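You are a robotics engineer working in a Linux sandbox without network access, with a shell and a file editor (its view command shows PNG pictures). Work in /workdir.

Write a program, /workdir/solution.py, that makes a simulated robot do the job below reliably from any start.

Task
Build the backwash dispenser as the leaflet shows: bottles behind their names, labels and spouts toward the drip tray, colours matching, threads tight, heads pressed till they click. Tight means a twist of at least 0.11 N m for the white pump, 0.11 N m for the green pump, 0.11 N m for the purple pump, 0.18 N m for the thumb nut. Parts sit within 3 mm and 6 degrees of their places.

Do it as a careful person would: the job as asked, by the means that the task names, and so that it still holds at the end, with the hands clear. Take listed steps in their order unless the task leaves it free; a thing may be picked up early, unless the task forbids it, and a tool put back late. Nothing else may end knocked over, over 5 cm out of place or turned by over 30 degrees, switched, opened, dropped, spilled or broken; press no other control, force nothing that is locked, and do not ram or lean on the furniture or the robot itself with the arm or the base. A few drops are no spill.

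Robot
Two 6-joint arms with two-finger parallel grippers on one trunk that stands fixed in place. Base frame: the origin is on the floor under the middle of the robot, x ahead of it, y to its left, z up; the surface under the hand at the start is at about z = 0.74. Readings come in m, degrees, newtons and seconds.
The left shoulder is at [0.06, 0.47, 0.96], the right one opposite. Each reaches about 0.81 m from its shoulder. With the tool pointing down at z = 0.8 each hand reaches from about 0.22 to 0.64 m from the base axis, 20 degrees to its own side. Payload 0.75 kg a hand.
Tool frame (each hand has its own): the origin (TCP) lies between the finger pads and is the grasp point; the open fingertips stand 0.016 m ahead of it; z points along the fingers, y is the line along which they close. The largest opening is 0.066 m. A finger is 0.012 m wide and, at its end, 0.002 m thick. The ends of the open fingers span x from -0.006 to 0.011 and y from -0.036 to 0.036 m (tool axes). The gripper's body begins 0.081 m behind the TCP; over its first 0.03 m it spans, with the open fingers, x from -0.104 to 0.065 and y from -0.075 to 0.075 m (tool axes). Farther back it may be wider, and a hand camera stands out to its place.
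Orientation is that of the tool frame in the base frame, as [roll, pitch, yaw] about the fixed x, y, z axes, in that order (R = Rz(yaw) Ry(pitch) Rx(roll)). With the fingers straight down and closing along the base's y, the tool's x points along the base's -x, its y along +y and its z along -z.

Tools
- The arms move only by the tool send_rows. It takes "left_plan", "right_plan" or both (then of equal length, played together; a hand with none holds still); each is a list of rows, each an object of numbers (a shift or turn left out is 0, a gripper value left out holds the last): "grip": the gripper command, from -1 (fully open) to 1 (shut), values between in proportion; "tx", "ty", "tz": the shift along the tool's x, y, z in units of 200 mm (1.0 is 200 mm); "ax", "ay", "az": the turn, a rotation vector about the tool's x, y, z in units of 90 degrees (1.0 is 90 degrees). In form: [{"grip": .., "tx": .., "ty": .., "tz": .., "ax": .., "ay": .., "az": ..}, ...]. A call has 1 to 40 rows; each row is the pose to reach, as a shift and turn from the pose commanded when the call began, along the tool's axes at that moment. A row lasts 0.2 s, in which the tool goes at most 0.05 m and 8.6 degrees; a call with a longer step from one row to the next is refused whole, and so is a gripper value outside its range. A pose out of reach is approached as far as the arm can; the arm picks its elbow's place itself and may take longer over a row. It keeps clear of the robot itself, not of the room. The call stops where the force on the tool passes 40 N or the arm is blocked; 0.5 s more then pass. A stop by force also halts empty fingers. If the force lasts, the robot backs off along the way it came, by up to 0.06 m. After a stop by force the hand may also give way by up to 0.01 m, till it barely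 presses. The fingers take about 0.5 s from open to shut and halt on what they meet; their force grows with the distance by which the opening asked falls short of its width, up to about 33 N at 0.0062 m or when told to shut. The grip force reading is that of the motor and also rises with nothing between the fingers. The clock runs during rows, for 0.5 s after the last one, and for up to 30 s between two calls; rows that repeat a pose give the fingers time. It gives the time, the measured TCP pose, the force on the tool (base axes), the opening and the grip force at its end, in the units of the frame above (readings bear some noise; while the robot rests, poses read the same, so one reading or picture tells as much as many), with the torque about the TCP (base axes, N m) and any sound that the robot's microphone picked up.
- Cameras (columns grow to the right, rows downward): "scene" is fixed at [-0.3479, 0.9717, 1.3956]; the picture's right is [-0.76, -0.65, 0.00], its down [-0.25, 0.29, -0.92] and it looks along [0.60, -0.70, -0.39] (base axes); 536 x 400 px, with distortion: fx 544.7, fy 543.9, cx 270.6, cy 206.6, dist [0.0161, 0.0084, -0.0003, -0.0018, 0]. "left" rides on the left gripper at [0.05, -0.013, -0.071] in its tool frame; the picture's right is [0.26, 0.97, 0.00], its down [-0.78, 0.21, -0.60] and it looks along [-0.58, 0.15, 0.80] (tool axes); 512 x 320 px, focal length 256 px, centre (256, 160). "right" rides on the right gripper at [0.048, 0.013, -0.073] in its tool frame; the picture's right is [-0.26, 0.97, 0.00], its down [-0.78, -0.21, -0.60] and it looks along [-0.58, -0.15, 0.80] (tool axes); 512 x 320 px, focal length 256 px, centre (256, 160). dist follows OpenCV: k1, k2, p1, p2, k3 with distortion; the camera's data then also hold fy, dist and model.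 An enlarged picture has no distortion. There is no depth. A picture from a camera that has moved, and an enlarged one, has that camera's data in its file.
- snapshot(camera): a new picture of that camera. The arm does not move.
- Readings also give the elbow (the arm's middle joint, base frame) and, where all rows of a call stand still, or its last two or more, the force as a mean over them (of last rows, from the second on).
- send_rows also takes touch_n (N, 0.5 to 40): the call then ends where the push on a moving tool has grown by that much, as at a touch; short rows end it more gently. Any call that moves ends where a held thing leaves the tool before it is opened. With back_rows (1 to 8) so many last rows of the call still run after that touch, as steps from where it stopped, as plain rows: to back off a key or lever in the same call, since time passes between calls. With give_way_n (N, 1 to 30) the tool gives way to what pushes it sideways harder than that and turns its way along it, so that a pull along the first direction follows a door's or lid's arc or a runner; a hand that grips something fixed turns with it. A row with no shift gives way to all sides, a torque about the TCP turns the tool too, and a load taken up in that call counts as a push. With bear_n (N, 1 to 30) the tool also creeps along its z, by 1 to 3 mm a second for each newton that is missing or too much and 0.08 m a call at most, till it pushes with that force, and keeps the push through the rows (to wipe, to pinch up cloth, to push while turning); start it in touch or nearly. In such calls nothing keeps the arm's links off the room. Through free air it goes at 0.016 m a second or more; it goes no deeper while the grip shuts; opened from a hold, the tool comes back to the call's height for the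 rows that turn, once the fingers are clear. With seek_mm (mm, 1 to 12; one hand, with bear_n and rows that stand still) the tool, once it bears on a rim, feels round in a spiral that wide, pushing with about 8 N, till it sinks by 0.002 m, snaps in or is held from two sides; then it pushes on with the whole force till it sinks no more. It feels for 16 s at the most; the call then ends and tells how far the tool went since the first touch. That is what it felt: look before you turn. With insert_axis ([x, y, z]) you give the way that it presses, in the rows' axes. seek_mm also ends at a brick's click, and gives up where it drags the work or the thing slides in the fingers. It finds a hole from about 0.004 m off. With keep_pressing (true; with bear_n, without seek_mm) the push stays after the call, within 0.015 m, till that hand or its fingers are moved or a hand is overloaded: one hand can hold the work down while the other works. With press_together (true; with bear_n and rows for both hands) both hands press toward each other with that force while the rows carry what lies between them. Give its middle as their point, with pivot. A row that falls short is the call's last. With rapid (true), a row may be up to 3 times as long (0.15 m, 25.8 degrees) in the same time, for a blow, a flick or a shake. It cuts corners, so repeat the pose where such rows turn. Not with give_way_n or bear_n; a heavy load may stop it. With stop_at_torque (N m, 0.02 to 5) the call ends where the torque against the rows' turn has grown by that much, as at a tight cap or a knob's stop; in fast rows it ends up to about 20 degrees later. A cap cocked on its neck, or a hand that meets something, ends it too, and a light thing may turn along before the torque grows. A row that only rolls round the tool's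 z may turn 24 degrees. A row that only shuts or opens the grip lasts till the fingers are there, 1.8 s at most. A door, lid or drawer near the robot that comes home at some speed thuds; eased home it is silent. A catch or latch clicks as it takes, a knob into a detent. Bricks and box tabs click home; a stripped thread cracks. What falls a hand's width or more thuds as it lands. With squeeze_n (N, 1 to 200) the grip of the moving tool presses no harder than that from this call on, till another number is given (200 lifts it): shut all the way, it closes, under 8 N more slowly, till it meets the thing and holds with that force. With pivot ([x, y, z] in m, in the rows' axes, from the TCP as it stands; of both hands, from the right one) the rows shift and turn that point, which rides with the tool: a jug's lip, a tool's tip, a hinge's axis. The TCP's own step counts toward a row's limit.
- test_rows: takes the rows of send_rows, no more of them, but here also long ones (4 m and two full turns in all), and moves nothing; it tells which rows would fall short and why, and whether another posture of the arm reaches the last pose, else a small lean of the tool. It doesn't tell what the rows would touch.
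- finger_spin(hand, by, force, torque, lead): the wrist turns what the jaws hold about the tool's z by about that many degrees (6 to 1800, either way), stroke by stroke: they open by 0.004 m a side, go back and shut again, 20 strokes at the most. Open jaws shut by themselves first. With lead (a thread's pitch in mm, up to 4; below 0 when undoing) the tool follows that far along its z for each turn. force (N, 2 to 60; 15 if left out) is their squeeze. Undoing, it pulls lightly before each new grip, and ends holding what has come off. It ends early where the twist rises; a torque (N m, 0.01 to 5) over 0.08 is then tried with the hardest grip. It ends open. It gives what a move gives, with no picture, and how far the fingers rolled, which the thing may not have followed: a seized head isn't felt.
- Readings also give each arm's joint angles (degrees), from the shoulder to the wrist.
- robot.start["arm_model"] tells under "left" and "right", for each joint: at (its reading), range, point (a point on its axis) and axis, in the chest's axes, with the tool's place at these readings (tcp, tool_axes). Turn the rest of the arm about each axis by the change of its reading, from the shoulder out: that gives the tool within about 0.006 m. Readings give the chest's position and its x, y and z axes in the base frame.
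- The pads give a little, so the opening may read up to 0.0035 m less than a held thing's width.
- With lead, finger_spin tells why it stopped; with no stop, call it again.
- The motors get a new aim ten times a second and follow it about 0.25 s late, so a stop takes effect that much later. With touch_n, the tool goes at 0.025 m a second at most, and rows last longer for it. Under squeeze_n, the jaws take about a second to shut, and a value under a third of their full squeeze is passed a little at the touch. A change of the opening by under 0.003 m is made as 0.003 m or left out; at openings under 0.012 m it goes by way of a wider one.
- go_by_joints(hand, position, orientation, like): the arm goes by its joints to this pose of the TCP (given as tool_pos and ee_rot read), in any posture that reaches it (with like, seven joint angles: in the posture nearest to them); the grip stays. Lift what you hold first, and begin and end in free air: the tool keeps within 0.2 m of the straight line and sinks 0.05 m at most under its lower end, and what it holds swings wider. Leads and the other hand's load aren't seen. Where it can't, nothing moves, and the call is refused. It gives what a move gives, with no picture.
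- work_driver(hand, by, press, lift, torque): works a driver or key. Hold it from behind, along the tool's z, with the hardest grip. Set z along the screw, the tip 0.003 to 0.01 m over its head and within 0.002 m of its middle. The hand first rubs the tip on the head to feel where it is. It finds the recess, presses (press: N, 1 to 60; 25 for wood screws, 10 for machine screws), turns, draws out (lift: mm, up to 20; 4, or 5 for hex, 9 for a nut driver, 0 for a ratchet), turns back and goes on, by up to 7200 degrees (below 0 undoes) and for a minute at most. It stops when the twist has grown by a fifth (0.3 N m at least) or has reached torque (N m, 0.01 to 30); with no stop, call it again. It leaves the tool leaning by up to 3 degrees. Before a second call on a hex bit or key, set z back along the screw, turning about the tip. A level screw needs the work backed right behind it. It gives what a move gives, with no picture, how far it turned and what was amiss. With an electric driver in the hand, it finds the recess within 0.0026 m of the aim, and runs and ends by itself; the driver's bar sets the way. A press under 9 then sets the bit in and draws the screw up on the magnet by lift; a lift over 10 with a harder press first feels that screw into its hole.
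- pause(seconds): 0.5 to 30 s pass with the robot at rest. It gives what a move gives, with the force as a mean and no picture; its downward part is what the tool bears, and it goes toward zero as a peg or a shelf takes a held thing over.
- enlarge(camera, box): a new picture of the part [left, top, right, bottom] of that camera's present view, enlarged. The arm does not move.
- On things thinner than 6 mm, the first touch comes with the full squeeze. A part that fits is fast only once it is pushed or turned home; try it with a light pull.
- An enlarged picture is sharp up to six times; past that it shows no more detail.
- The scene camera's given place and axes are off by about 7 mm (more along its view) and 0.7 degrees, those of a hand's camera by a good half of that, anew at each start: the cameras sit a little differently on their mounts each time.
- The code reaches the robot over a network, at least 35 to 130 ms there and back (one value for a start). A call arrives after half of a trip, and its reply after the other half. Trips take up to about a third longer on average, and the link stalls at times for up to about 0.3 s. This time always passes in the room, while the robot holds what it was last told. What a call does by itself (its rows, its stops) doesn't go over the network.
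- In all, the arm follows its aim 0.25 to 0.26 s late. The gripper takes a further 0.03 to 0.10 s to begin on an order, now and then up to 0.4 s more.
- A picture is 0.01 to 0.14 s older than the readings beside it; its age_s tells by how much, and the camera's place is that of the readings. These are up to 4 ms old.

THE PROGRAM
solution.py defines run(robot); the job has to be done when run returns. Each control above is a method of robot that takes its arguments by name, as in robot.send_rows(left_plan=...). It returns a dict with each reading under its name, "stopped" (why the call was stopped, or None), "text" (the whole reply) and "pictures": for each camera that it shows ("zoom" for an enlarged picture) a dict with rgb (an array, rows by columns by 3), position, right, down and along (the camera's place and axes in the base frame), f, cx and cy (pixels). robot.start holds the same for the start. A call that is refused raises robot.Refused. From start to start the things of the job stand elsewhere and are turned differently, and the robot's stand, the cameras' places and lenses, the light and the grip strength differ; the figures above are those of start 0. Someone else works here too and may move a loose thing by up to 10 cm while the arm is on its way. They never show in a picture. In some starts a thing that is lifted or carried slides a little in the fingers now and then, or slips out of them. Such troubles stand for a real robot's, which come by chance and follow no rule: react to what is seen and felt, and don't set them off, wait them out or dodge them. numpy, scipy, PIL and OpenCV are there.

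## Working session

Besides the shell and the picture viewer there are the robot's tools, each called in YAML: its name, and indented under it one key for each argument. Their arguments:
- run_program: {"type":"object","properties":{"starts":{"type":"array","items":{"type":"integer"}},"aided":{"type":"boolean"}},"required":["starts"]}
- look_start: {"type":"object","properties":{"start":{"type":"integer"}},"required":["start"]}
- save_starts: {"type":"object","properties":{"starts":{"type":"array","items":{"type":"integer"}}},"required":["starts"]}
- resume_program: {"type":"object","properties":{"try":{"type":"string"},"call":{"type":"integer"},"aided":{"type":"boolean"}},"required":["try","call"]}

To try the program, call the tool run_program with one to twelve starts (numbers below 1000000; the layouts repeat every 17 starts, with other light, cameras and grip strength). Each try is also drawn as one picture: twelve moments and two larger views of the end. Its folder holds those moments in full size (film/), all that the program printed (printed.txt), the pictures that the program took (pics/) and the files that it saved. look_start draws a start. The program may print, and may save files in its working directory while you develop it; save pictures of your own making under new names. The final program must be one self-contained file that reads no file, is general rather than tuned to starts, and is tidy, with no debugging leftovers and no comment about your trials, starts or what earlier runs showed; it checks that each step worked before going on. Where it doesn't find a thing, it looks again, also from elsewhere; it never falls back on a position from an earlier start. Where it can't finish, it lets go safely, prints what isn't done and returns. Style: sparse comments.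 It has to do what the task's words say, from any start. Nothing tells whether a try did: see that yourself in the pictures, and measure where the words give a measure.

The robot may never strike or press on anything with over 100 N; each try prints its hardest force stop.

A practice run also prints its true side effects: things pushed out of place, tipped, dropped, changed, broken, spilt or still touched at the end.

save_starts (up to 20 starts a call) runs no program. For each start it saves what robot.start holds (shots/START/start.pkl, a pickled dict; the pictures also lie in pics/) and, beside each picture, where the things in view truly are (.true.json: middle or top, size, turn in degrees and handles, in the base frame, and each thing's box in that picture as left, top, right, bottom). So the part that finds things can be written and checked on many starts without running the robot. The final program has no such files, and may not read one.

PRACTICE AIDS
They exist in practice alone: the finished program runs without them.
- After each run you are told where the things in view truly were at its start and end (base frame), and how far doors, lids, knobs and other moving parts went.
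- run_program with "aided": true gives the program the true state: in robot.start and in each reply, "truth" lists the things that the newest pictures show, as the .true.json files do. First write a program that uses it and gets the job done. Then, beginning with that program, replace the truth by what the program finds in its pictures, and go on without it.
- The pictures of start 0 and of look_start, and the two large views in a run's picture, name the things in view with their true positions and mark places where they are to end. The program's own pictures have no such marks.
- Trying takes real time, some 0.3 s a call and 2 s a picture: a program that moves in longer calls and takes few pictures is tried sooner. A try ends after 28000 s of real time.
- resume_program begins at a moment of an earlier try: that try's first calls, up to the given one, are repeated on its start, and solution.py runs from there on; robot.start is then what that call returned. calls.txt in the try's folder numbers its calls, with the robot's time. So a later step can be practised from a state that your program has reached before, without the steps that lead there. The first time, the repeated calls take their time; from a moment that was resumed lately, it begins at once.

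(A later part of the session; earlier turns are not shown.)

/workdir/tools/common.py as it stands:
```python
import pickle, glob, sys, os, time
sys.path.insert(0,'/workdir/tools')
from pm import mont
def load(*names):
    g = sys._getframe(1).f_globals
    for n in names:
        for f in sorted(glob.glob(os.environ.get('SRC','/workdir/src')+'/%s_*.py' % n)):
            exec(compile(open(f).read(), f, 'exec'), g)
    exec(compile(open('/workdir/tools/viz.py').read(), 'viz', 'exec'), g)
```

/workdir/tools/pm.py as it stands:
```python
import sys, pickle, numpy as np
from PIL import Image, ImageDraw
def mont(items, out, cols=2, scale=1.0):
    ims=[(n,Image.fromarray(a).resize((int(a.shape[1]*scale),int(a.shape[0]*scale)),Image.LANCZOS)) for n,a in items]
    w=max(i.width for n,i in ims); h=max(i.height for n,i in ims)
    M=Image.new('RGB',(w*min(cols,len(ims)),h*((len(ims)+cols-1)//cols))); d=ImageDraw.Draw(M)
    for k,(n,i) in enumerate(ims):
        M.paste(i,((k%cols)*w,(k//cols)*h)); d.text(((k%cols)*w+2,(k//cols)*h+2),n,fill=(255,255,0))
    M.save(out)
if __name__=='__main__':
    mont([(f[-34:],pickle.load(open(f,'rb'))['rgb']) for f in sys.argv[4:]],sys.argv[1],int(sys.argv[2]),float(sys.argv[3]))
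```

```bash
cd /workdir && cat src/i_hands.py src/j_clear.py
```

```text
# ---------------------------------------------------------------- picking up and putting down

IN_GRIP = spread((2.5, 0.7, 2.5), (2, 5, 2))


def merit(score, fit, part, start):
    """Ranks fits by the edges that they explain, less a little for moving the part."""
    moved = norm(apply(part.T, part.shape.corners) - apply(start, part.shape.corners)).max()
    return (score - 0.5 - 0.3 * np.sqrt(moved)) * np.sqrt(fit.seen.get(part, 0))


class Handling(World):
    def track(self, arm, part, reach):
        """Measures a part that lies close before the hand."""
        wide, others, home, hand, found = arm.picture(), self.bodies(part), part.T, arm.hand.rel, []
        level = [T for _, T in search(wide, part, [home], reach, others, 1.2, 2)]
        for T in [home] + level + sweep([wide], part, [home], lattice(reach, reach, 6), others, 3):
            sag = shift(z=(home - T)[2, 3])
            part.T, arm.hand.rel = sag @ T, sag @ hand
            for span in (4, 2):
                fit = Fit([wide], [part], {part: looseness(part), arm.hand: spread((1, 1, 2.5), 0.25)}, others, span,
                          {arm.hand: hand})
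            X = apply(part.T, part.shape.spots)
            score = fit.score(part) - np.mean((wide.at(wide.tints, X) == BARE) & wide.shows(X, others))
            found.append((merit(score, fit, part, home), score, part.T, arm.hand.rel))
            arm.hand.rel = hand
        _, score, *best = max(found, key=lambda f: f[0])
        self.note = score, fit.seen.get(part, 0), twist(inv(home) @ best[0]), twist(inv(hand) @ best[1])
        part.T, arm.hand.rel = best if score > 0.55 else (home, hand)
        arm.trust_sight()
        return score > 0.55

    def way_out(self, arm, part, T, gap):
        """The shift that takes the hand from T to free air, or else to where it is least cramped."""
        end = self.space(part).way_out(arm, T, gap)[1]
        if end is not None:
            return end[:3, 3] - T[:3, 3]
        inward = unit((arm.shoulder - T[:3, 3]) * (1, 1, 0))
        return self.space(arm=arm).roomiest(arm, T, gap, 20, [
            length * unit(up * EZ + back * inward - T[:3, 2])
            for length, up, back in itertools.product((0.05, 0.035, 0.02), (0, 1, 5), (0, 0.5, 1.5, 4))])

    def take(self, part, move):
        """Closes the hand on the part; tells whether the part was there."""
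        arm = move.arm
        back = self.way_out(arm, part, part.T @ move.grasp, move.gap)
        self.go(arm, arm.joints(shift(*back) @ part.T @ move.grasp))
        if not self.track(arm, part, 12):
            return False
        arm.slide(shift(*0.45 * back) @ part.T @ move.grasp, gap=move.gap, rest=1)
        if self.track(arm, part, 4):
            arm.slide(part.T @ move.grasp, 0.15)
            arm.settle(part.T @ move.grasp, margins(1.5, 2), tries=3)
            arm.grip(0)
            if abs(arm.gap + 1 - move.width) < 3.5:
                aside = apply(inv(arm.hand.T) @ part.T @ move.grasp, (PAD * MM, 0, 8 * MM))[1]
                part.T = shift(*-aside * arm.hand.T[:3, 1]) @ part.T
                self.hold(arm, part)
                return True
            arm.grip(move.gap)
        arm.slide(shift(*back) @ part.T @ move.grasp)
        arm.grip(WIDEST)
        return False

    def hold(self, arm, part):
        arm.pinch.rel = shift(PAD * MM, 0, 8 * MM)
        part.attach(arm.pinch)
        arm.held, arm.width = part, arm.gap
        arm.origin = None if part.fallen else part.T, inv(arm.load)

    def lift(self, arm, height):
        """Raises the part; a bottle that lay on its side swings down in the fingers meanwhile."""
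        for step in 5 * [0.026] if arm.held.kind == 'bottle' and tilt_of(arm.held.T) > 45 else [height]:
            slants = [(0, 0), *itertools.product(() if self.depth_in_seat(arm.held) else (0.3, 0.7), range(0, 360, 45))]
            shifts = [step * apply(turn(EZ, way), (slant, 0, 1)) for slant, way in slants]
            arm.slide(shift(*self.space(arm=arm).roomiest(arm, arm.hand.T, int(arm.gap), 3, shifts)) @ arm.hand.T, 0.2)
            self.measure(arm)

    def best_fit(self, pics, part, node, cov, poses):
        """Fits the part, by moving the node, from where it is and from other poses; keeps the best and gives its score."""
        home, start, others, found = node.rel, part.T, self.bodies(part), []
        carrier = inv(start) @ node.T
        for T in [start] + poses:
            node.T = T @ carrier
            fit = Fit(pics, [part], {node: cov}, others, 3)
            score = fit.score(part) if fit.seen.get(part, 0) > min(200 * part.shape.radius, 14) else 0
            found.append((merit(score + 0.04 * (T is start), fit, part, start), score, node.rel))
        _, score, best = max(found, key=lambda f: f[0])
        self.note = fit.seen.get(part, 0), twist(inv(home) @ best), np.sqrt(np.diag(fit.cov(node)))
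        node.rel = best if score > 0.55 else home
        return score

    def measure(self, arm, pics=None):
        """Finds how the part sits in the fingers, in which it may slide and pivot."""
        pics, part, P = pics or [arm.picture()], arm.held, arm.pinch.T
        poses = [P @ turn(EY, a) @ part.rel for a in 6 * np.sinh(np.arange(-13, 14) / 5)]
        poses += [part.T @ turn(EZ, a) for a in range(-28, 29, 4) if part.kind in ('head', 'bottle')]
        shifts = apply(frame(P), lattice(12, 0, 12))
        return self.best_fit(pics, part, arm.pinch, IN_GRIP, sweep(pics, part, poses, shifts, self.bodies(part)))

    def carrying(self, arm, T):
        """The hand's pose that has its part at T."""
        return T @ inv(arm.held.T) @ arm.hand.T

    def release(self, arm, onto=None):
        part, arm.held = arm.held, None
        part.attach(onto)
        arm.grip(arm.width + 1 + LET_GO, rows=2)
        return part

    def withdraw(self, arm, part):
        arm.slide(shift(*self.way_out(arm, part, arm.hand.T, int(arm.gap))) @ arm.hand.T, 0.3)
        arm.grip(WIDEST)

    def put_down(self, arm, goal):
        H = self.carrying(arm, goal)
        H[2, 3] += max(TABLE - apply(H, arm.fingers.shape.corners)[:, 2].min(), 0)
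        arm.slide(shift(z=8 * MM) @ H)
        arm.slide(shift(z=-4 * MM) @ H, 0.08, free=False)
        part = self.release(arm)
        part.T = shift(z=goal[2, 3] - part.p[2]) @ part.T
        part.fallen = part.kind != 'pump' and bool(tilt_of(goal) > 45) or part.fallen and part.kind == 'nut'
        if tilt_of(goal) < 45:
            part.T = flat(*part.p, yaw_of(part.T))
        self.withdraw(arm, part)

    def haul(self, arm, target, via=()):
        """Slides what the hand grips along the table, leading the arm by as much as it lags."""
        lead = np.zeros(2)
        for _ in range(5):
            stopped, via = arm.slide(shift(*lead) @ target, 0.12, via, free=False), ()
            short = (target[:3, 3] - arm.hand.p)[:2]
            if stopped or norm(short) < 4 * MM:
                break
            lead = np.clip(lead + 0.9 * short, -0.04, 0.04)
        arm.relax()

    def find_hand(self, arm, loose=(), reach=5):
        """Fits the hand, and the loose nodes, to what its own camera shows of the dispenser."""
        wide, free = arm.picture(), {arm.hand: spread(3, 0.3), **dict(loose)}
        priors = {node: node.rel for node in free}
        for span in (reach, 2.5):
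            fit = Fit([wide], self.assembly(), free, self.bodies(), span, priors)
        self.note = twist(inv(priors[arm.hand]) @ arm.hand.rel)
        arm.trust_sight()
        return fit

    def reach_for(self, arm, part, H, gap):
        """Brings the empty hand to a part of the dispenser."""
        back = self.way_out(arm, part, H, gap)
        self.go(arm, arm.joints(shift(*back) @ H))
        self.find_hand(arm, reach=9)
        arm.slide(shift(*0.45 * back) @ H, gap=gap, rest=1)
        self.find_hand(arm)
        arm.slide(H, 0.15)

    def find_stand(self, arm):
        """Fits the hand to the dispenser from afar; where the joints disagree by much, the stand has moved."""
        wide, hand, best = arm.picture(), arm.hand.rel, (0, arm.hand.rel)
        for reach, turns in ((5, 0), (12, 1), (30, 4), (110, 12)):
            poses = [self.stand.T @ turn(EZ, 2 * k) for k in range(-turns, turns + 1)]
            for _, T in search(wide, self.stand, poses, reach, self.bodies(self.stand), 2 + reach / 40, 1 + (reach > 5)):
                arm.hand.rel = self.stand.T @ inv(T) @ hand
                for span in (6, 3):
                    fit = Fit([wide], self.assembly(), {arm.hand: spread(4, 0.6)}, self.bodies(), span)
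                best = max(best, (fit.score(self.stand), arm.hand.rel), key=lambda b: b[0])
                arm.hand.rel = hand
            if best[0] > 0.75:
                break
        moved = hand @ inv(best[1]) @ self.stand.T
        self.note = best[0], twist(inv(self.stand.T) @ moved)
        if best[0] < 0.6:
            return False
        arm.hand.rel = best[1]
        ends = np.array([(0, y * MM, 0) for y in pm(POST)])
        if norm((apply(moved, ends) - apply(self.stand.T, ends))[:, :2]).max() > 6 * MM:
            self.stand.T = flat(*moved[:2, 3], TABLE, yaw_of(moved))
            arm.hand.rel = self.stand.T @ inv(moved) @ hand
        arm.trust_sight()
        return True

    def watch(self, arm, X):
        """Brings the other arm's camera to where it shows the points X and the stand."""
        other, middle, been = self.other(arm), X.mean(0), [self.other(arm).camera.p]
        S = apply(self.stand.T @ shift(z=2 * MM), self.stand.shape.edges[::40, :3])
        weights = np.r_[np.full(len(X), 1 / len(X)), np.full(len(S), 0.7 / len(S))]

        def aside(Q, C):
            d = C[:, :3, 3] - middle
            new = np.all([norm(C[:, :3, 3] - p) > 0.08 for p in been], axis=0)
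            return new * (d[:, 1] * other.side > 0.1) * np.clip(1.6 - unit(d)[:, 2], 0, 1)
        self.parked = []
        for _ in range(3):
            self.travel(other, self.vantage(other, np.r_[X, S], weights, [middle, (middle + self.stand.p) / 2],
                                            (0.3, 0.36, 0.45), self.things + [arm.fingers, arm.body], 0.33, aside)[1])
            if self.find_stand(other):
                return
            been.append(other.camera.p)
        raise Trouble('the stand is not where it was')

    def sight(self, arm, part, seat):
        """Fits both hands, a part and what it is to sit on to both cameras' pictures."""
        other, fixed = self.other(arm), [b for b in self.assembly() if b is not part]
        X = np.r_[apply(part.T, part.shape.corners), apply(seat.T, part.shape.corners * (1.3, 1.1, 0.1))]
        wide = other.picture()
        pics = [arm.picture(), wide] + other.enlarge(wide, X, 5)
        free = {arm.hand: spread(2, 0.3), other.hand: spread(1.5, 0.3)}
        if seat.parent is not self.stand:
            free[seat.parent] = spread((0.5, 0.5, 0.05), 0.02)
        priors = {node: node.rel for node in free}
        Fit(pics, fixed, free, self.bodies(), 6)
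        if arm.held:
            free[arm.pinch] = IN_GRIP
            self.measure(arm, pics)
        else:
            free[part] = spread(2, (2, 2, 0.01 if part.kind in ROUND else 2))
            turned = [seat.T @ turn(EZ, a) for a in (range(-30, 31, 3) if part.kind == 'head' else [0])]
            poses = sweep(pics, part, [part.T] + turned, lattice(6, 9, 6), self.bodies(part))
            self.best_fit(pics, part, part, free[part], [seat.T] + poses)
        fit = Fit(pics, fixed + [part], free, self.bodies(), 2, priors)
        for each in self.arms:
            each.trust_sight()
        return fit.score(part)


# ---------------------------------------------------------------- fetching parts

SLOT = dict(white=PITCH, green=0, purple=-PITCH)
RISE = dict(tray=0.035, grid=0.05, bottle=0.06, bar=0.045, nut=0.04, pump=0.125, head=0.035)
COLLAR_Z, HEAD_Z = 122.2, 29.0


def swerve(start, goals):
    """A cost for turning a part more than it has to be."""
    turns = np.array([norm(rvec(inv(start) @ T)) for T in goals])
    return (turns - turns.min()) / 2.5


def footprint(body, T):
    """The room that a body takes up as it is lifted."""
    return [Node(shift(z=z * MM) @ T, None, body.shape) for z in range(6, 45, 6)]


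def rides(part, holder):
    """Whether the part's bulk rests on the holder's foot."""
    x, y, z = apply(inv(holder.T) @ part.T, 10 * MM * EZ) / MM
    return part.kind in SMALL and abs(x) < 39 and abs(y) < 99 and z > (21 if part.kind == 'pump' else 16)


class Fetching(Handling):
    def __init__(self, robot):
        super().__init__(robot)
        self.holder_trail = []

    def place(self, part):
        """Where the part belongs."""
        y = SLOT.get(part.colour, 0)
        if part.kind == 'nut':
            y = POST if part is self.all('nut')[0] else -POST
        x, z = dict(tray=(TRAY_X, PLATE), grid=(TRAY_X, PLATE + 4), bottle=(ROW, PLATE), bar=(ROW, BAR_Z),
                    nut=(ROW, BAR_Z + 8), pump=(ROW, COLLAR_Z), head=(ROW, COLLAR_Z + HEAD_Z))[part.kind]
        return self.stand.T @ shift(x * MM, y * MM, z * MM)

    def goals(self, part):
        step = dict(bottle=360, head=360, nut=10, pump=10).get(part.kind, 180)
        return [self.place(part) @ turn(EZ, yaw) for yaw in range(0, 360, step)]

    def stops(self, part, avoid, sideways=False, slack=0):
        """Free places on the table for the part, askew by about so many degrees, and what speaks against each."""
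        space, lyings = Space([b for b in self.things if b is not part] + list(avoid), self.bounds), [np.eye(4)]
        if sideways or part.kind == 'pump':
            axis, tilt = part.T[:3, 2], dict(pump=86, bottle=90, bar=50).get(part.kind, 102)
            lyings = [align(axis, apply(turn(EZ, way) @ turn(EY, tilt), EZ)) @ frame(part.T) @ shift(z=-10 * MM)
                      for way in ([heading(axis)] if abs(axis[2]) < 0.7 or part.kind == 'bar' else range(0, 360, 45))]
        poses, costs = [], []
        for x, y in itertools.product(np.arange(-0.22, 0, 0.035), np.sinh(np.arange(-7, 8) * 0.25) * 0.16):
            for yaw in range(0, 360, 30):
                lying = untwist(self.chance.normal(0, margins(0, slack))) @ lyings[self.chance.integers(len(lyings))]
                T = self.bench @ flat(x, y, 0, yaw) @ grounded(part.shape, lying)
                C = apply(T, part.shape.corners)
                base = C[part.shape.corners[:, 2] >= 0]
                if self.inland(base).min() > 0.015 and C[:, 0].min() > 0.21:
                    room = space.room(part.shape, T, 0.05)[0]
                    if room > 12:
                        poses.append(T)
                        costs.append(((50 - room) / 30) ** 2 + max(0.09 - self.inland(base).min(), 0) / 0.04)
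        if not poses:
            raise Trouble(f'there is no room to put the {part} down')
        return poses, np.array(costs)

    def plan(self, part, avoid=None):
        """The next move for a part; with bodies to avoid, it is one to a place on the table."""
        planner, goals, rise = Planner(self.arms, part, self.space(part)), self.goals(part), RISE[part.kind]
        toppled = part.kind != 'pump' and tilt_of(part.T) > 25
        move = planner.direct(part.T, goals, rise, extra=swerve(part.T, goals)) if avoid is None and not toppled else None
        if not move or move.cost > 5:
            stops, costs = self.stops(part, avoid or ())
            limit = move.cost - 2.5 if move else np.inf
            move = planner.relay(part.T, stops, costs + swerve(part.T, stops), goals, rise, limit) or move
            if toppled and not move and part.kind not in ('tray', 'grid'):
                lying, costs = self.stops(part, avoid or (), True)
                falls_flat = part.kind == 'bar'
                move = planner.relay(part.T, lying, costs, (lying if falls_flat else stops)[::5], 0.04)
        return move

    def access(self, part, without=(), extra=()):
        bodies = [b for b in self.things if b is not part and b not in without] + list(extra)
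        return Planner(self.arms, part, Space(bodies, self.bounds)).easiest([part.T])

    def in_the_way(self, part, spare):
        """The loose things that keep the hand from the part, and the room that it needs."""
        near = [b for b in self.loose() if b not in (part, spare) and norm(b.middle - part.middle) < 0.28]
        above = [b for b in near if b.kind == 'pump' and part.kind != 'holder'
                 and max(overlap(b, f) for f in footprint(part, part.T)) > 0]
        least, hand = self.access(part, near)
        if not hand:
            raise Trouble(f'the {part} is out of reach')
        if self.access(part, above)[0] < least + 4:
            near = above
        for b in sorted(near, key=lambda b: -b.shape.radius):
            bearable = max(least + 2, 7) if b.kind == 'holder' else least + 4
            if b not in above and self.access(part, [c for c in near if c is not b])[0] < bearable:
                near = [c for c in near if c is not b]
        hand = self.access(part, near)[1]
        return near, [Node(shift(z=-z) @ hand.T, None, hand.shape) for z in (0, 0.02)]

    def uncover(self, part, avoid=(), depth=0, spare=None):
        blockers, room = self.in_the_way(part, spare) if depth < 3 else ([], [])
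        for b in sorted(blockers, key=lambda b: b.kind == 'holder'):
            if b.kind == 'holder':
                self.shift_holder(b, part, [*avoid, *room], depth)
            else:
                self.set_aside(b, [*avoid, *room], depth + 1)

    def holder_moves(self, holder, part):
        """What the holder can sweep, sliding along its length or swinging by one end, and the things in the way."""
        slides = [[about(r * EX, turn(EZ, side * d / r / DEG)) for d in np.arange(0.02, 0.3, 0.02)]
                  for side in pm(1) for r in np.sign(-holder.T[0, 0]) * np.array([100, 0.6, 0.3])]
        swings = [[about(y * EY, turn(EZ, side * a)) for a in range(10, 91, 10)] for side in pm(1) for y in pm(0.04)]
        others = [b for b in self.things if b not in (holder, part) and not rides(b, holder)]
        for way, pushes in zip(slides + swings, [False] * 6 + [not rides(part, holder)] * 4):
            swept = []
            for T in way:
                swept = swept + [Node(holder.T @ T, None, holder.shape)]
                hit = [b for b in others if max(overlap(b, s) for s in swept) > -8]
                if (any(b.kind not in SMALL or b.parent for b in hit) or self.inland(swept[-1].p) < 0.065
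                        or pushes and overlap(part, swept[-1]) > max(overlap(part, holder), -3) + 1):
                    break
                yield swept, hit

    def shift_holder(self, holder, part, avoid, depth):
        """Moves the holder till the part can be reached."""
        planner, best, home = Planner(self.arms, holder, self.space(*self.loose())), (np.inf,), part.T
        riders = [b for b in self.loose() if rides(b, holder)]
        for swept, hit in list(self.holder_moves(holder, part)):
            motion = swept[-1].T @ inv(holder.T)
            part.T = motion @ home if part in riders else home
            cost = self.access(part, self.loose(), swept[-2:])[0] + 1.5 * len(hit) + 0.1 * len(swept)
            part.T = home
            if cost < best[0]:
                move = planner.along([holder.T] + [s.T for s in swept])
                cost += 0.3 * (move.cost if move else 12 + planner.easiest([swept[-1].T], 0)[0])
            best = min(best, (cost, swept, hit, motion), key=lambda b: b[0])
        if best[0] == np.inf:
            raise Trouble(f'the holder cannot be got away from the {part}')
        _, swept, hit, motion = best
        for b in hit:
            if self.access(b, [c for c in self.loose() if c is not holder])[0] < 20:
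                self.set_aside(b, [*avoid, *swept], depth + 1)
        self.uncover(holder, [*avoid, *swept], depth + 1, part)
        touched = [b for b in self.loose() if b is not holder and max(overlap(b, s) for s in swept) > -10]
        self.holder_trail.append(holder.T)
        self.rough.update(touched)
        self.drag(holder, swept[-1].T)
        for b in riders:
            b.T = motion @ b.T
        for b in touched:
            self.inspect(b)

    def drag(self, holder, goal):
        for _ in range(6):
            goal = min((goal, goal @ turn(EZ, 180)), key=lambda T: abs(yaw_of(inv(T) @ holder.T)))
            if norm(holder.p - goal[:3, 3]) < 0.018 and abs(yaw_of(inv(goal) @ holder.T)) < 8:
                return
            planner = Planner(self.arms, holder, self.space(holder))
            moves = [(planner.along([glide(holder.T, goal, share * k / 6) for k in range(7)]), share)
                     for share in (1, 0.75, 0.5, 0.3)]
            move = min(moves, key=lambda m: m[0].cost - 25 * m[1] if m[0] else np.inf)[0]
            if not move:
                break
            if self.take(holder, move):
                *via, target = [self.carrying(move.arm, glide(holder.T, move.goal, k / 6)) for k in range(1, 7)]
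                self.haul(move.arm, target, via)
                self.withdraw(move.arm, self.release(move.arm))
                holder.T = flat(*holder.p[:2], TABLE, yaw_of(holder.T))
            self.inspect(holder)
        raise Trouble('the holder does not go where it should')

    def draw_in(self, bottle):
        """Drags a bottle that has fallen out of reach nearer."""
        planner, best = Planner(self.arms, bottle, self.space(bottle)), (np.inf, None)
        raised, lower = shift(z=TABLE + 0.08 - bottle.p[2]) @ bottle.T, shift(z=-0.025)
        for bearing, length in itertools.product(range(-60, 61, 15), (0.05, 0.08)):
            step = apply(turn(EZ, bearing), -length * EX)
            way = [shift(*share * step) @ raised for share in (0, 0.5, 1)]
            if min(planner.space.room(bottle.shape, T)[0] for T in way) > 5 and (move := planner.along([bottle.T] + way)):
                cost = move.cost + min(planner.easiest([lower @ move.goal])[0], 40) + 100 * step[0]
                best = min(best, (cost, move), key=lambda b: b[0])
        move = best[1]
        if move and self.take(bottle, move):
            *via, end = [T @ move.grasp for T in (raised, move.goal, lower @ move.goal)]
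            move.arm.slide(end, 0.12, via, free=False)
            self.withdraw(move.arm, self.release(move.arm))
            self.lose(bottle)
            self.regain()
            self.inspect(bottle)

    def fetch(self, part, avoid=None, depth=0):
        """Lifts the part for its next move, which it returns."""
        for _ in range(5):
            self.regain()
            if part in self.rough or part.fallen:
                self.inspect(part)
            if part.kind == 'bottle' and tilt_of(part.T) > 45 and self.access(part, self.loose())[0] > 20:
                self.draw_in(part)
            if part.kind == 'bottle' and tilt_of(part.T) < 25 and not self.seek_label(part):
                part.T, part.faces, avoid = part.T @ turn(EZ, 90 * min(part.faces)), {0, 1, 2, 3}, avoid or ()
            self.uncover(part, avoid or (), depth)
            move = self.plan(part, avoid)
            if move and self.take(part, move):
                self.lift(move.arm, max(self.depth_in_seat(part), 0.05))
                return move
            self.rough.add(part)
        raise Trouble(f'the {part} cannot be picked up')

    def depth_in_seat(self, part):
        """How far the part has to rise to be clear of its seat."""
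        d = part.p - self.place(part)[:3, 3]
        return max(RISE[part.kind] - d[2], 0) if norm(d[:2]) < 0.03 else 0

    def carry(self, arm, goal, grasp, rise, choice):
        """Takes the held part to some height over the goal, or over another of a choice if it has slid in the fingers."""
        for attempt in range(3):
            if goal is None or (np.abs(twist(grasp @ arm.load)) > margins(6, 6)).any():
                goals, costs = choice()
                planner, ease = Planner(self.arms, arm.held, self.space(arm.held)), shift(z=5 * MM)
                cost, hand = planner.easiest(ease @ goals, rise - 5 * MM, costs + swerve(arm.held.T, goals))
                if cost > 40:
                    return None
                goal, grasp = inv(ease) @ hand.T @ arm.load, inv(arm.load)
            elif attempt:
                break
            self.go(arm, arm.joints(self.carrying(arm, shift(z=rise) @ goal)), 0.7)
            self.measure(arm)
        return goal

    def lay_down(self, arm, goal=None, grasp=None, avoid=()):
        part = arm.held
        lying = tilt_of(part.T if goal is None else goal) > 40 and part.kind not in ('tray', 'grid')
        for sideways, slack in (lying, 0), (lying, 0), (not lying and part.kind in SMALL, 0), (lying, 8), (lying, 20):
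            goal = self.carry(arm, goal, grasp, 0.04, lambda: self.stops(part, avoid, sideways, slack))
            if goal is not None:
                self.put_down(arm, goal)
                if slack:
                    part.fallen = True
                    self.lose(part)
                    self.regain()
                return
        raise Trouble(f'the {part} cannot be put down')

    def set_aside(self, part, avoid, depth=0):
        move = self.fetch(part, avoid, depth)
        self.lay_down(move.arm, move.goal, move.grasp, avoid)

    def bring(self, part):
        """Gets the part over its seat; gives the arm that holds it and its goal."""
        for _ in range(6):
            move = self.fetch(part)
            if not move.then:
                move.goal = self.carry(move.arm, move.goal, move.grasp, RISE[part.kind], lambda: (self.goals(part), 0))
                if move.goal is not None:
                    return move.arm, move.goal
            self.lay_down(move.arm, move.goal, move.grasp)
        raise Trouble(f'no grasp takes the {part} to its place')
```

```bash
cd /workdir && cat src/l_job.py; ls runs | tail -12; ls runs/058_start335; sed -n 985,1012p runs/058_start335/calls.txt | cut -c1-260
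```

```text
# ---------------------------------------------------------------- the job

MOST_TOW = 0.04, 12       # how far the stand may be drawn and turned


def dispenser_shape(s):
    s.box(pm(26, ROW), pm(144), (0, 170))


class Job(Fitting):
    def __init__(self, robot):
        super().__init__(robot)
        self.fitted = []

    def post_grasp(self, arm, step):
        post = apply(self.stand.T, (ROW * MM, arm.side * POST * MM, 0.05))
        here, there, best = self.space(), self.space(*self.assembly()), (np.inf, None)
        for aside, lean in itertools.product(range(-40, 41, 10), range(45, 81, 5)):
            H = shift(*post) @ pinch((0, 0, 0), pointing(heading(post - arm.shoulder) + aside, lean), 6)
            cost = here.way_out(arm, H, 28)[0] + there.way_out(arm, shift(*step) @ H, 28)[0] + abs(aside) / 100
            best = min(best, (cost, H), key=lambda b: b[0])
        return best[1]

    def best_stand(self, effort):
        """The pose near its first one in which the stand makes for the least effort."""
        home, best = self.stand.T, (effort(), None)
        for share, turned in itertools.product((0.5, 1), (0, -0.5, 0.5, -1, 1)):
            self.stand.T = shift(-share * MOST_TOW[0]) @ self.bench @ turn(EZ, share * turned * MOST_TOW[1])
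            hit = [b for b in self.things if b not in self.assembly() and overlap(b, self.stand) > -6]
            cost = 2 + share + abs(turned) + len(hit)
            if cost < best[0] and self.stand.p[0] < home[0, 3] and all(b.kind in SMALL for b in hit):
                best = min(best, (cost + effort(), self.stand.T), key=lambda b: b[0])
        self.stand.T = home
        return best[1]

    def tow(self, effort):
        """Draws the stand a few centimetres nearer, post by post, if that spares much effort."""
        goal = Node(self.best_stand(effort), None, self.stand.shape)
        if goal.rel is None:
            return
        for part in self.loose():
            if overlap(part, goal) > -6:
                self.set_aside(part, [goal])
        self.draw_stand(goal)

    def draw_stand(self, goal):
        for arm in self.arms * 2:
            post, pivot = [np.array([ROW, side * POST, 0]) * MM for side in (arm.side, -arm.side)]
            step = apply(goal.T, post) - apply(self.stand.T, post)
            H = self.post_grasp(arm, step) if step[0] < -0.012 else None
            if H is not None:
                self.reach_for(arm, None, H, 28)
                arm.settle(H, margins(1.5, 2), tries=3)
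                arm.grip(0)
                if arm.gap > 8:
                    start, post, pivot = arm.hand.p, *apply(self.stand.T, [post, pivot])
                    self.haul(arm, shift(*step[:2]) @ arm.hand.T)
                    went = (arm.hand.p - start) * (1, 1, 0)
                    self.stand.T = shift(*went) @ about(post, align(post - pivot, post + went - pivot)) @ self.stand.T
                arm.grip(28, rows=2)
                self.withdraw(arm, None)
                self.watch(arm, apply(self.stand.T, self.stand.shape.corners))

    def clear_stand(self):
        """Moves what lies on the stand or would be shut in behind the dispenser."""
        dispenser = Node(np.eye(4), self.stand, built(dispenser_shape))
        self.regain()
        for part in self.loose():
            def effort(*extra):
                return self.access(part, self.loose(), extra)[0]
            if part.kind in SMALL and effort() > 12:
                self.tow(effort)
            if part.kind in SMALL and (overlap(part, self.stand) > -3 or effort(dispenser) > effort() + 2):
                self.set_aside(part, [dispenser])

    def stretch(self):
        """How awkward the bar and the pumps will be to fit."""
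        move = self.plan(*self.all('bar'))
        far = [min(norm((self.place(pump)[:3, 3] - arm.shoulder)[:2]) for arm in self.arms) for pump in self.all('pump')]
        return (move.cost if move else 50) + max(max(far) - 0.69, 0) / 0.007

    def return_holder(self):
        while self.holder_trail:
            holder, = self.all('holder')
            self.inspect(holder)
            self.drag(holder, self.holder_trail[-1])
            self.holder_trail.pop()

    def free_hand(self, arm):
        """After a trouble: puts back what the hand still holds, and backs off."""
        part = arm.held
        if part and part.kind != 'holder' and arm.empty:
            self.release(arm).fallen = True
            for bottle in self.all('bottle') if part.kind not in SMALL else ():
                bottle.fallen |= bottle in self.fitted and norm((bottle.p - part.middle)[:2]) < part.shape.radius + 0.06
            if self.depth_in_seat(part):
                part.T = shift(z=(self.place(part) - part.T)[2, 3] + 6 * MM * (part.kind in SMALL)) @ part.T
            else:
                self.lose(part)
        elif part and part.kind != 'holder':
            self.attempt(self.lift, arm, self.depth_in_seat(part) + 0.005)
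            return self.lay_down(arm, *arm.origin)
        elif part:
            self.rough.add(self.release(arm))
        elif arm.gap < WIDEST - 3:
            arm.grip(arm.gap + LET_GO, rows=2)
        if arm.gap < WIDEST - 3 or self.space().hand_room(arm, arm.hand.T, WIDEST) < 10:
            self.withdraw(arm, part)

    def make_room(self, part, done):
        room = footprint(done, done.T) + footprint(done, self.place(done))
        if part in self.things and max(overlap(part, b) for b in room) > -8:
            self.set_aside(part, room)

    def refit(self, part):
        """Puts back what a mishap with this part has moved out of its seat."""
        for done in self.fitted:
            if done.fallen and done.parent and not self.examine(done):
                self.make_room(part, done)
                self.recheck(done)
        for done in self.fitted:
            if not done.parent:
                self.regain()
                self.make_room(part, done)
                self.install(done)

    def fit(self, part):
        self.refit(part)
        try:
            self.install(part)
        except Trouble:
            if part.kind == 'grid' and not any(arm.held and arm.empty for arm in self.arms):
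                self.all('tray')[0].fallen = True       # it may have caught on the grid
            raise
        self.fitted.append(part)

    def attempt(self, step, *arguments):
        try:
            step(*arguments)
            return True
        except Exception as trouble:
            print(f'Trouble: {trouble}.')
            return False

    def persist(self, step, *arguments):
        """Does a step, and does it again after a trouble; tells whether it got done."""
        for _ in range(7):
            if self.attempt(step, *arguments):
                return True
            if not all(any(self.attempt(self.free_hand, arm) for _ in range(3)) for arm in self.arms):
                break
        return False

    def agenda(self):
        """The steps in the leaflet's order."""
        yield 'finding the parts', self.explore
        yield 'clearing the stand', self.clear_stand
        for kind in RISE:
            parts = sorted(self.all(kind), key=lambda b: b.colour != 'green' if kind in SMALL else norm(b.p - self.stand.p))
            for part in parts:
                yield f'fitting the {part}', self.fit, part
                if kind == 'pump':
                    yield f'tightening the {part}', self.screw, part
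                if kind == 'head':
                    yield f'pressing the {part} home', self.push_home, part
                    yield f'aiming the {part}', self.aim, part
            if kind == 'bottle':
                yield 'drawing the stand within reach', self.tow, self.stretch
            for part in parts if kind == 'nut' else ():
                yield 'tightening a nut', self.screw, part
        for head in self.all('head'):
            yield f'checking the {head}', self.review, head

    def review(self, head):
        """Looks once more at a head, which the work on its neighbours may have moved."""
        if not self.examine(head):
            raise Trouble(f'the {head} is off its place')
        self.aim(head)

    def rest(self):
        for arm in self.arms:
            self.go(arm, arm.parking)

    def build(self):
        for name, *step in self.agenda():
            if not self.persist(*step):
                print(f'Not done: {name}, and the steps after it.')
                break
        if not self.persist(self.return_holder):
            print('Not done: putting the holder back.')
        self.persist(self.rest)


def run(robot):
    cv2.setNumThreads(1)
    Job(robot).build()
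057_start322
057_start323
058_start328
058_start332
058_start333
058_start334
058_start335
058_start336
058_start337
058_start338
058_start339
058_start340
calls.txt
film
film.png
pics
printed.txt
solution.py
985 1621.0 s send_rows
986 1621.7 s send_rows
987 1621.8 s snapshot
988 1624.6 s send_rows
989 1624.7 s snapshot
990 1624.8 s enlarge
991 1641.2 s send_rows
992 1641.3 s snapshot
993 1643.5 s send_rows
994 1643.5 s snapshot
995 1645.6 s send_rows
996 1646.5 s send_rows
997 1647.4 s send_rows
998 1650.1 s send_rows
999 1650.1 s snapshot
1000 1654.8 s send_rows
1001 1654.8 s snapshot
1002 1657.2 s send_rows
1003 1659.4 s send_rows
1004 1660.5 s send_rows
1005 1662.5 s send_rows
1006 1663.5 s send_rows
1007 1667.1 s send_rows
1008 1667.1 s snapshot
1009 1669.9 s send_rows
1010 1670.0 s snapshot
1011 1670.1 s enlarge
1012 1670.7 s enlarge
```

```bash
cd /workdir && cat tools/p.py; ls runs/058_start335/pics | awk -F_ '$1>=1040 && $1<=1075' | grep png | tr '\n' ' '; cat runs/058_start335/printed.txt; cat tools/clean.py | head -60; cat tools/replay.py | head -60
```

```text
"""p.py run start cols scale gamma n...: montage of a clean run's pictures"""
import sys,glob,cv2,numpy as np
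sys.path.insert(0,'/workdir/tools')
from pm import mont
r,s,c,k,g=sys.argv[1:6]
fs=[f for n in sys.argv[6:] for f in sorted(glob.glob('/workdir/runs/%03d_start%s/pics/%03d_*.png'%(int(r),s,int(n))))]
mont([(f.split('/')[-1],(255*(cv2.resize(cv2.imread(f),(512,320))[...,::-1]/255.)**(1/float(g))).astype(np.uint8)) for f in fs],'/workdir/tmp/a.png',int(c),float(k))
1049_right.png 1051_right.png 1052_zoom.png 1055_right.png 1057_right.png 1062_right.png 1064_right.png 1071_right.png 1073_right.png 1074_zoom.png 1075_zoom.png Trouble: the green head slipped out.
Trouble: the purple head cannot be picked up.
Trouble: the purple head cannot be picked up.
Trouble: not enough values to unpack (expected 1, got 0).
Trouble: not enough values to unpack (expected 1, got 0).
Trouble: not enough values to unpack (expected 1, got 0).
Trouble: not enough values to unpack (expected 1, got 0).
Trouble: not enough values to unpack (expected 1, got 0).
Trouble: not enough values to unpack (expected 1, got 0).
Trouble: not enough values to unpack (expected 1, got 0).
Not done: putting the holder back.
"""exec: replays the pictures of a run without harness: w=calibrated(run,start); then w.next_wide()"""
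exec(open('/workdir/tools/replay.py').read())
import os, json
def png(f):
    j=json.load(open(f[:-3]+'json')); j['rgb']=cv2.imread(f)[...,::-1]; return j
def calibrated(run,start):
    F=sorted(glob.glob('/workdir/runs/%03d_start%d/pics/*.png'%(run,start)),key=lambda f:int(os.path.basename(f).split('_')[0])); F=F[3:]
    w=Job(FakeRobot(start)); w.F=F; w.k=-1
    def next_wide():
        w.k+=1
        while 'zoom' in F[w.k]: w.k+=1
        p=png(F[w.k]); a=w.arms['right' in F[w.k]]; w.n=os.path.basename(F[w.k])
        C=frame(Rotation.from_matrix(np.c_[p['right'],p['down'],p['along']]).as_matrix(),p['position'])
        a.q=a.ik(C@inv(a.given)); a.fix=np.zeros(6); a.hand.rel=a.pose(a.q); a.fingers.shape=finger_shape(round(float(a.gap)),.8)
        wide=Picture(p,a.camera); Z=list(itertools.takewhile(lambda f:'zoom' in f,F[w.k+1:]))
        if a.casts: wide.classify(np.median(a.casts,axis=0))
        def enl(wide,X,*_):
            P=[Picture(png(z),a.camera) for z in Z]; P=[p for p in P if p.inside(p.project(X)).mean()>=wide.inside(wide.project(X)).mean()-.03]
            return sorted(P,key=lambda p:-p.f)[:1]
        a.enlarge=enl; return a,wide
    w.next_wide=next_wide; w.go=w.travel=lambda *a:None; w.vantage=lambda arm,*a:(1,arm.q)
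    for a in w.arms:
        a.given=a.camera.rel; a.reset=lambda q:None; a.picture=lambda:next_wide()[1]
        a.grip=lambda gap,a=a:setattr(a,'gap',gap-.1); a.update=lambda a=a:setattr(a.hand,'rel',a.pose(a.q))
    w.calibrate(); return w
"""exec: replays logged sight() calls"""
import sys,re; sys.path.insert(0,'/workdir/tools')
from common import *; load(*'abcdefghijkl'); exec(open('/workdir/tools/data.py').read())
def sights(dirs):
    for d in dirs:
        kind=None
        for l in open(d+'/out.txt'):
            m=re.match(r'\[(\d+)\] (sight|plan ==== (?:white |green |purple )?(\w+))',l)
            if m and m[3]: kind=m[3]
            elif m: yield d,int(m[1]),kind
W0=Job(FakeRobot(0))
def set_arm(w,p):
    a=w.arms[p['arm']=='right']; a.q=p['q']; a.hand.rel=p['H']; a.camera.rel=p['mount']; a.gap=p['gap']; a.fingers.shape=finger_shape(round(float(a.gap)),0.8); a.trust_sight=lambda:None
    def picture(box=None):
        pic=Picture(p,a.camera); h=pic.hues.reshape(-1,3); h=h[h[:,2]>np.percentile(h[:,2],60)]; pic.classify(np.median(h[:,:2],axis=0)); return pic
    a.picture=picture; a.held=None; return a
def set_things(w,p):
    w.things=[Part(k,T,c) for k,c,T in p['things']]; w.stand,w.leaflet=w.things[:2]; w.parts=[b for b in w.things[2:] if b.kind!='rest']; w.bench=w.stand.T; w.names.parent=w.stand
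    nuts=w.all('nut')
    if len(nuts)==2 and nuts[0].p[1]<nuts[1].p[1]: w.parts.remove(nuts[0]); w.parts.append(nuts[0])
    for b in w.parts:
        if b.kind=='bottle' and b.colour: b.shape=SHAPES['labelled']
        if b.kind in RISE and norm(b.p-w.place(b)[:3,3])<.012: b.attach(w.stand)
def stage_sight(d,n,kind):
    w=W0; z=glob.glob(d+'/p%05dz.pkl'%n); k=n-len(z); own,obs=read(d+'/p%05dw.pkl'%k),read(d+'/p%05dw.pkl'%(k-1))
    arm,other=set_arm(w,own),set_arm(w,obs); set_things(w,own); Z=[read(f) for f in z]
    other.enlarge=lambda *a:[Picture(p,other.camera) for p in Z]
    if own['held']:
        part=w.things[own['held']]; w.hold(arm,part)
    else: part=min(w.all(kind),key=lambda b:norm(b.middle-apply(arm.hand.T,(0,0,.06))))
    if part.kind=='nut' and norm((part.p-w.place(part)[:3,3])[:2])>.1: b=w.all('nut')[0]; w.parts.remove(b); w.parts.append(b)
    goal=min(w.goals(part),key=lambda T:norm(rvec(inv(T)@part.T)))
    truth=[t for p in [own,obs]+Z for t in p['truth'] or []]
    return w,arm,part,w.seat(part,goal),truth
def error(w,part,truth):
    T=[t for t in truth if kind_of(t['name'])==part.kind and part.colour in (None,colour_of(t['name']))]; S=[t for t in truth if 'stand' in t['name']]
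    if not T or not S: return None
    t=min(T,key=lambda t:norm(t['centre']-part.middle)); P=frame(w.stand.T,(*S[0]['centre'][:2],TABLE))@inv(w.stand.T)@part.T
    return np.r_[(apply(P,part.shape.middle)-t['centre'])/MM,tilt_of(P)-t['tilt']]
def world_at(run,start,n):
    """the world as at a wide picture"""
    d='/workdir/runs/%03d_start%d/'%(run,start); w=W0; p=read(d+'p%05dw.pkl'%n)
    S=pickle.load(open([f for f in sorted(glob.glob(d+'state*.pkl')) if int(f[-9:-4])<=max(n,int(min(glob.glob(d+"state*.pkl"))[-9:-4]))][-1],'rb'))
    for a,(_,mount,v) in zip(w.arms,S['arms']): a.errors,a.view,a.camera.rel,a.fix=v['errors'],v['view'],mount,np.zeros(6)
    arm=set_arm(w,p); set_things(w,p); vars(w).update(S['world']); o=w.other(arm); o.q=o.parking; o.hand.rel=o.pose(o.q); o.held=None; w.parked=[o]
    if p['held']: w.hold(arm,w.things[p['held']])
    return w,arm
```

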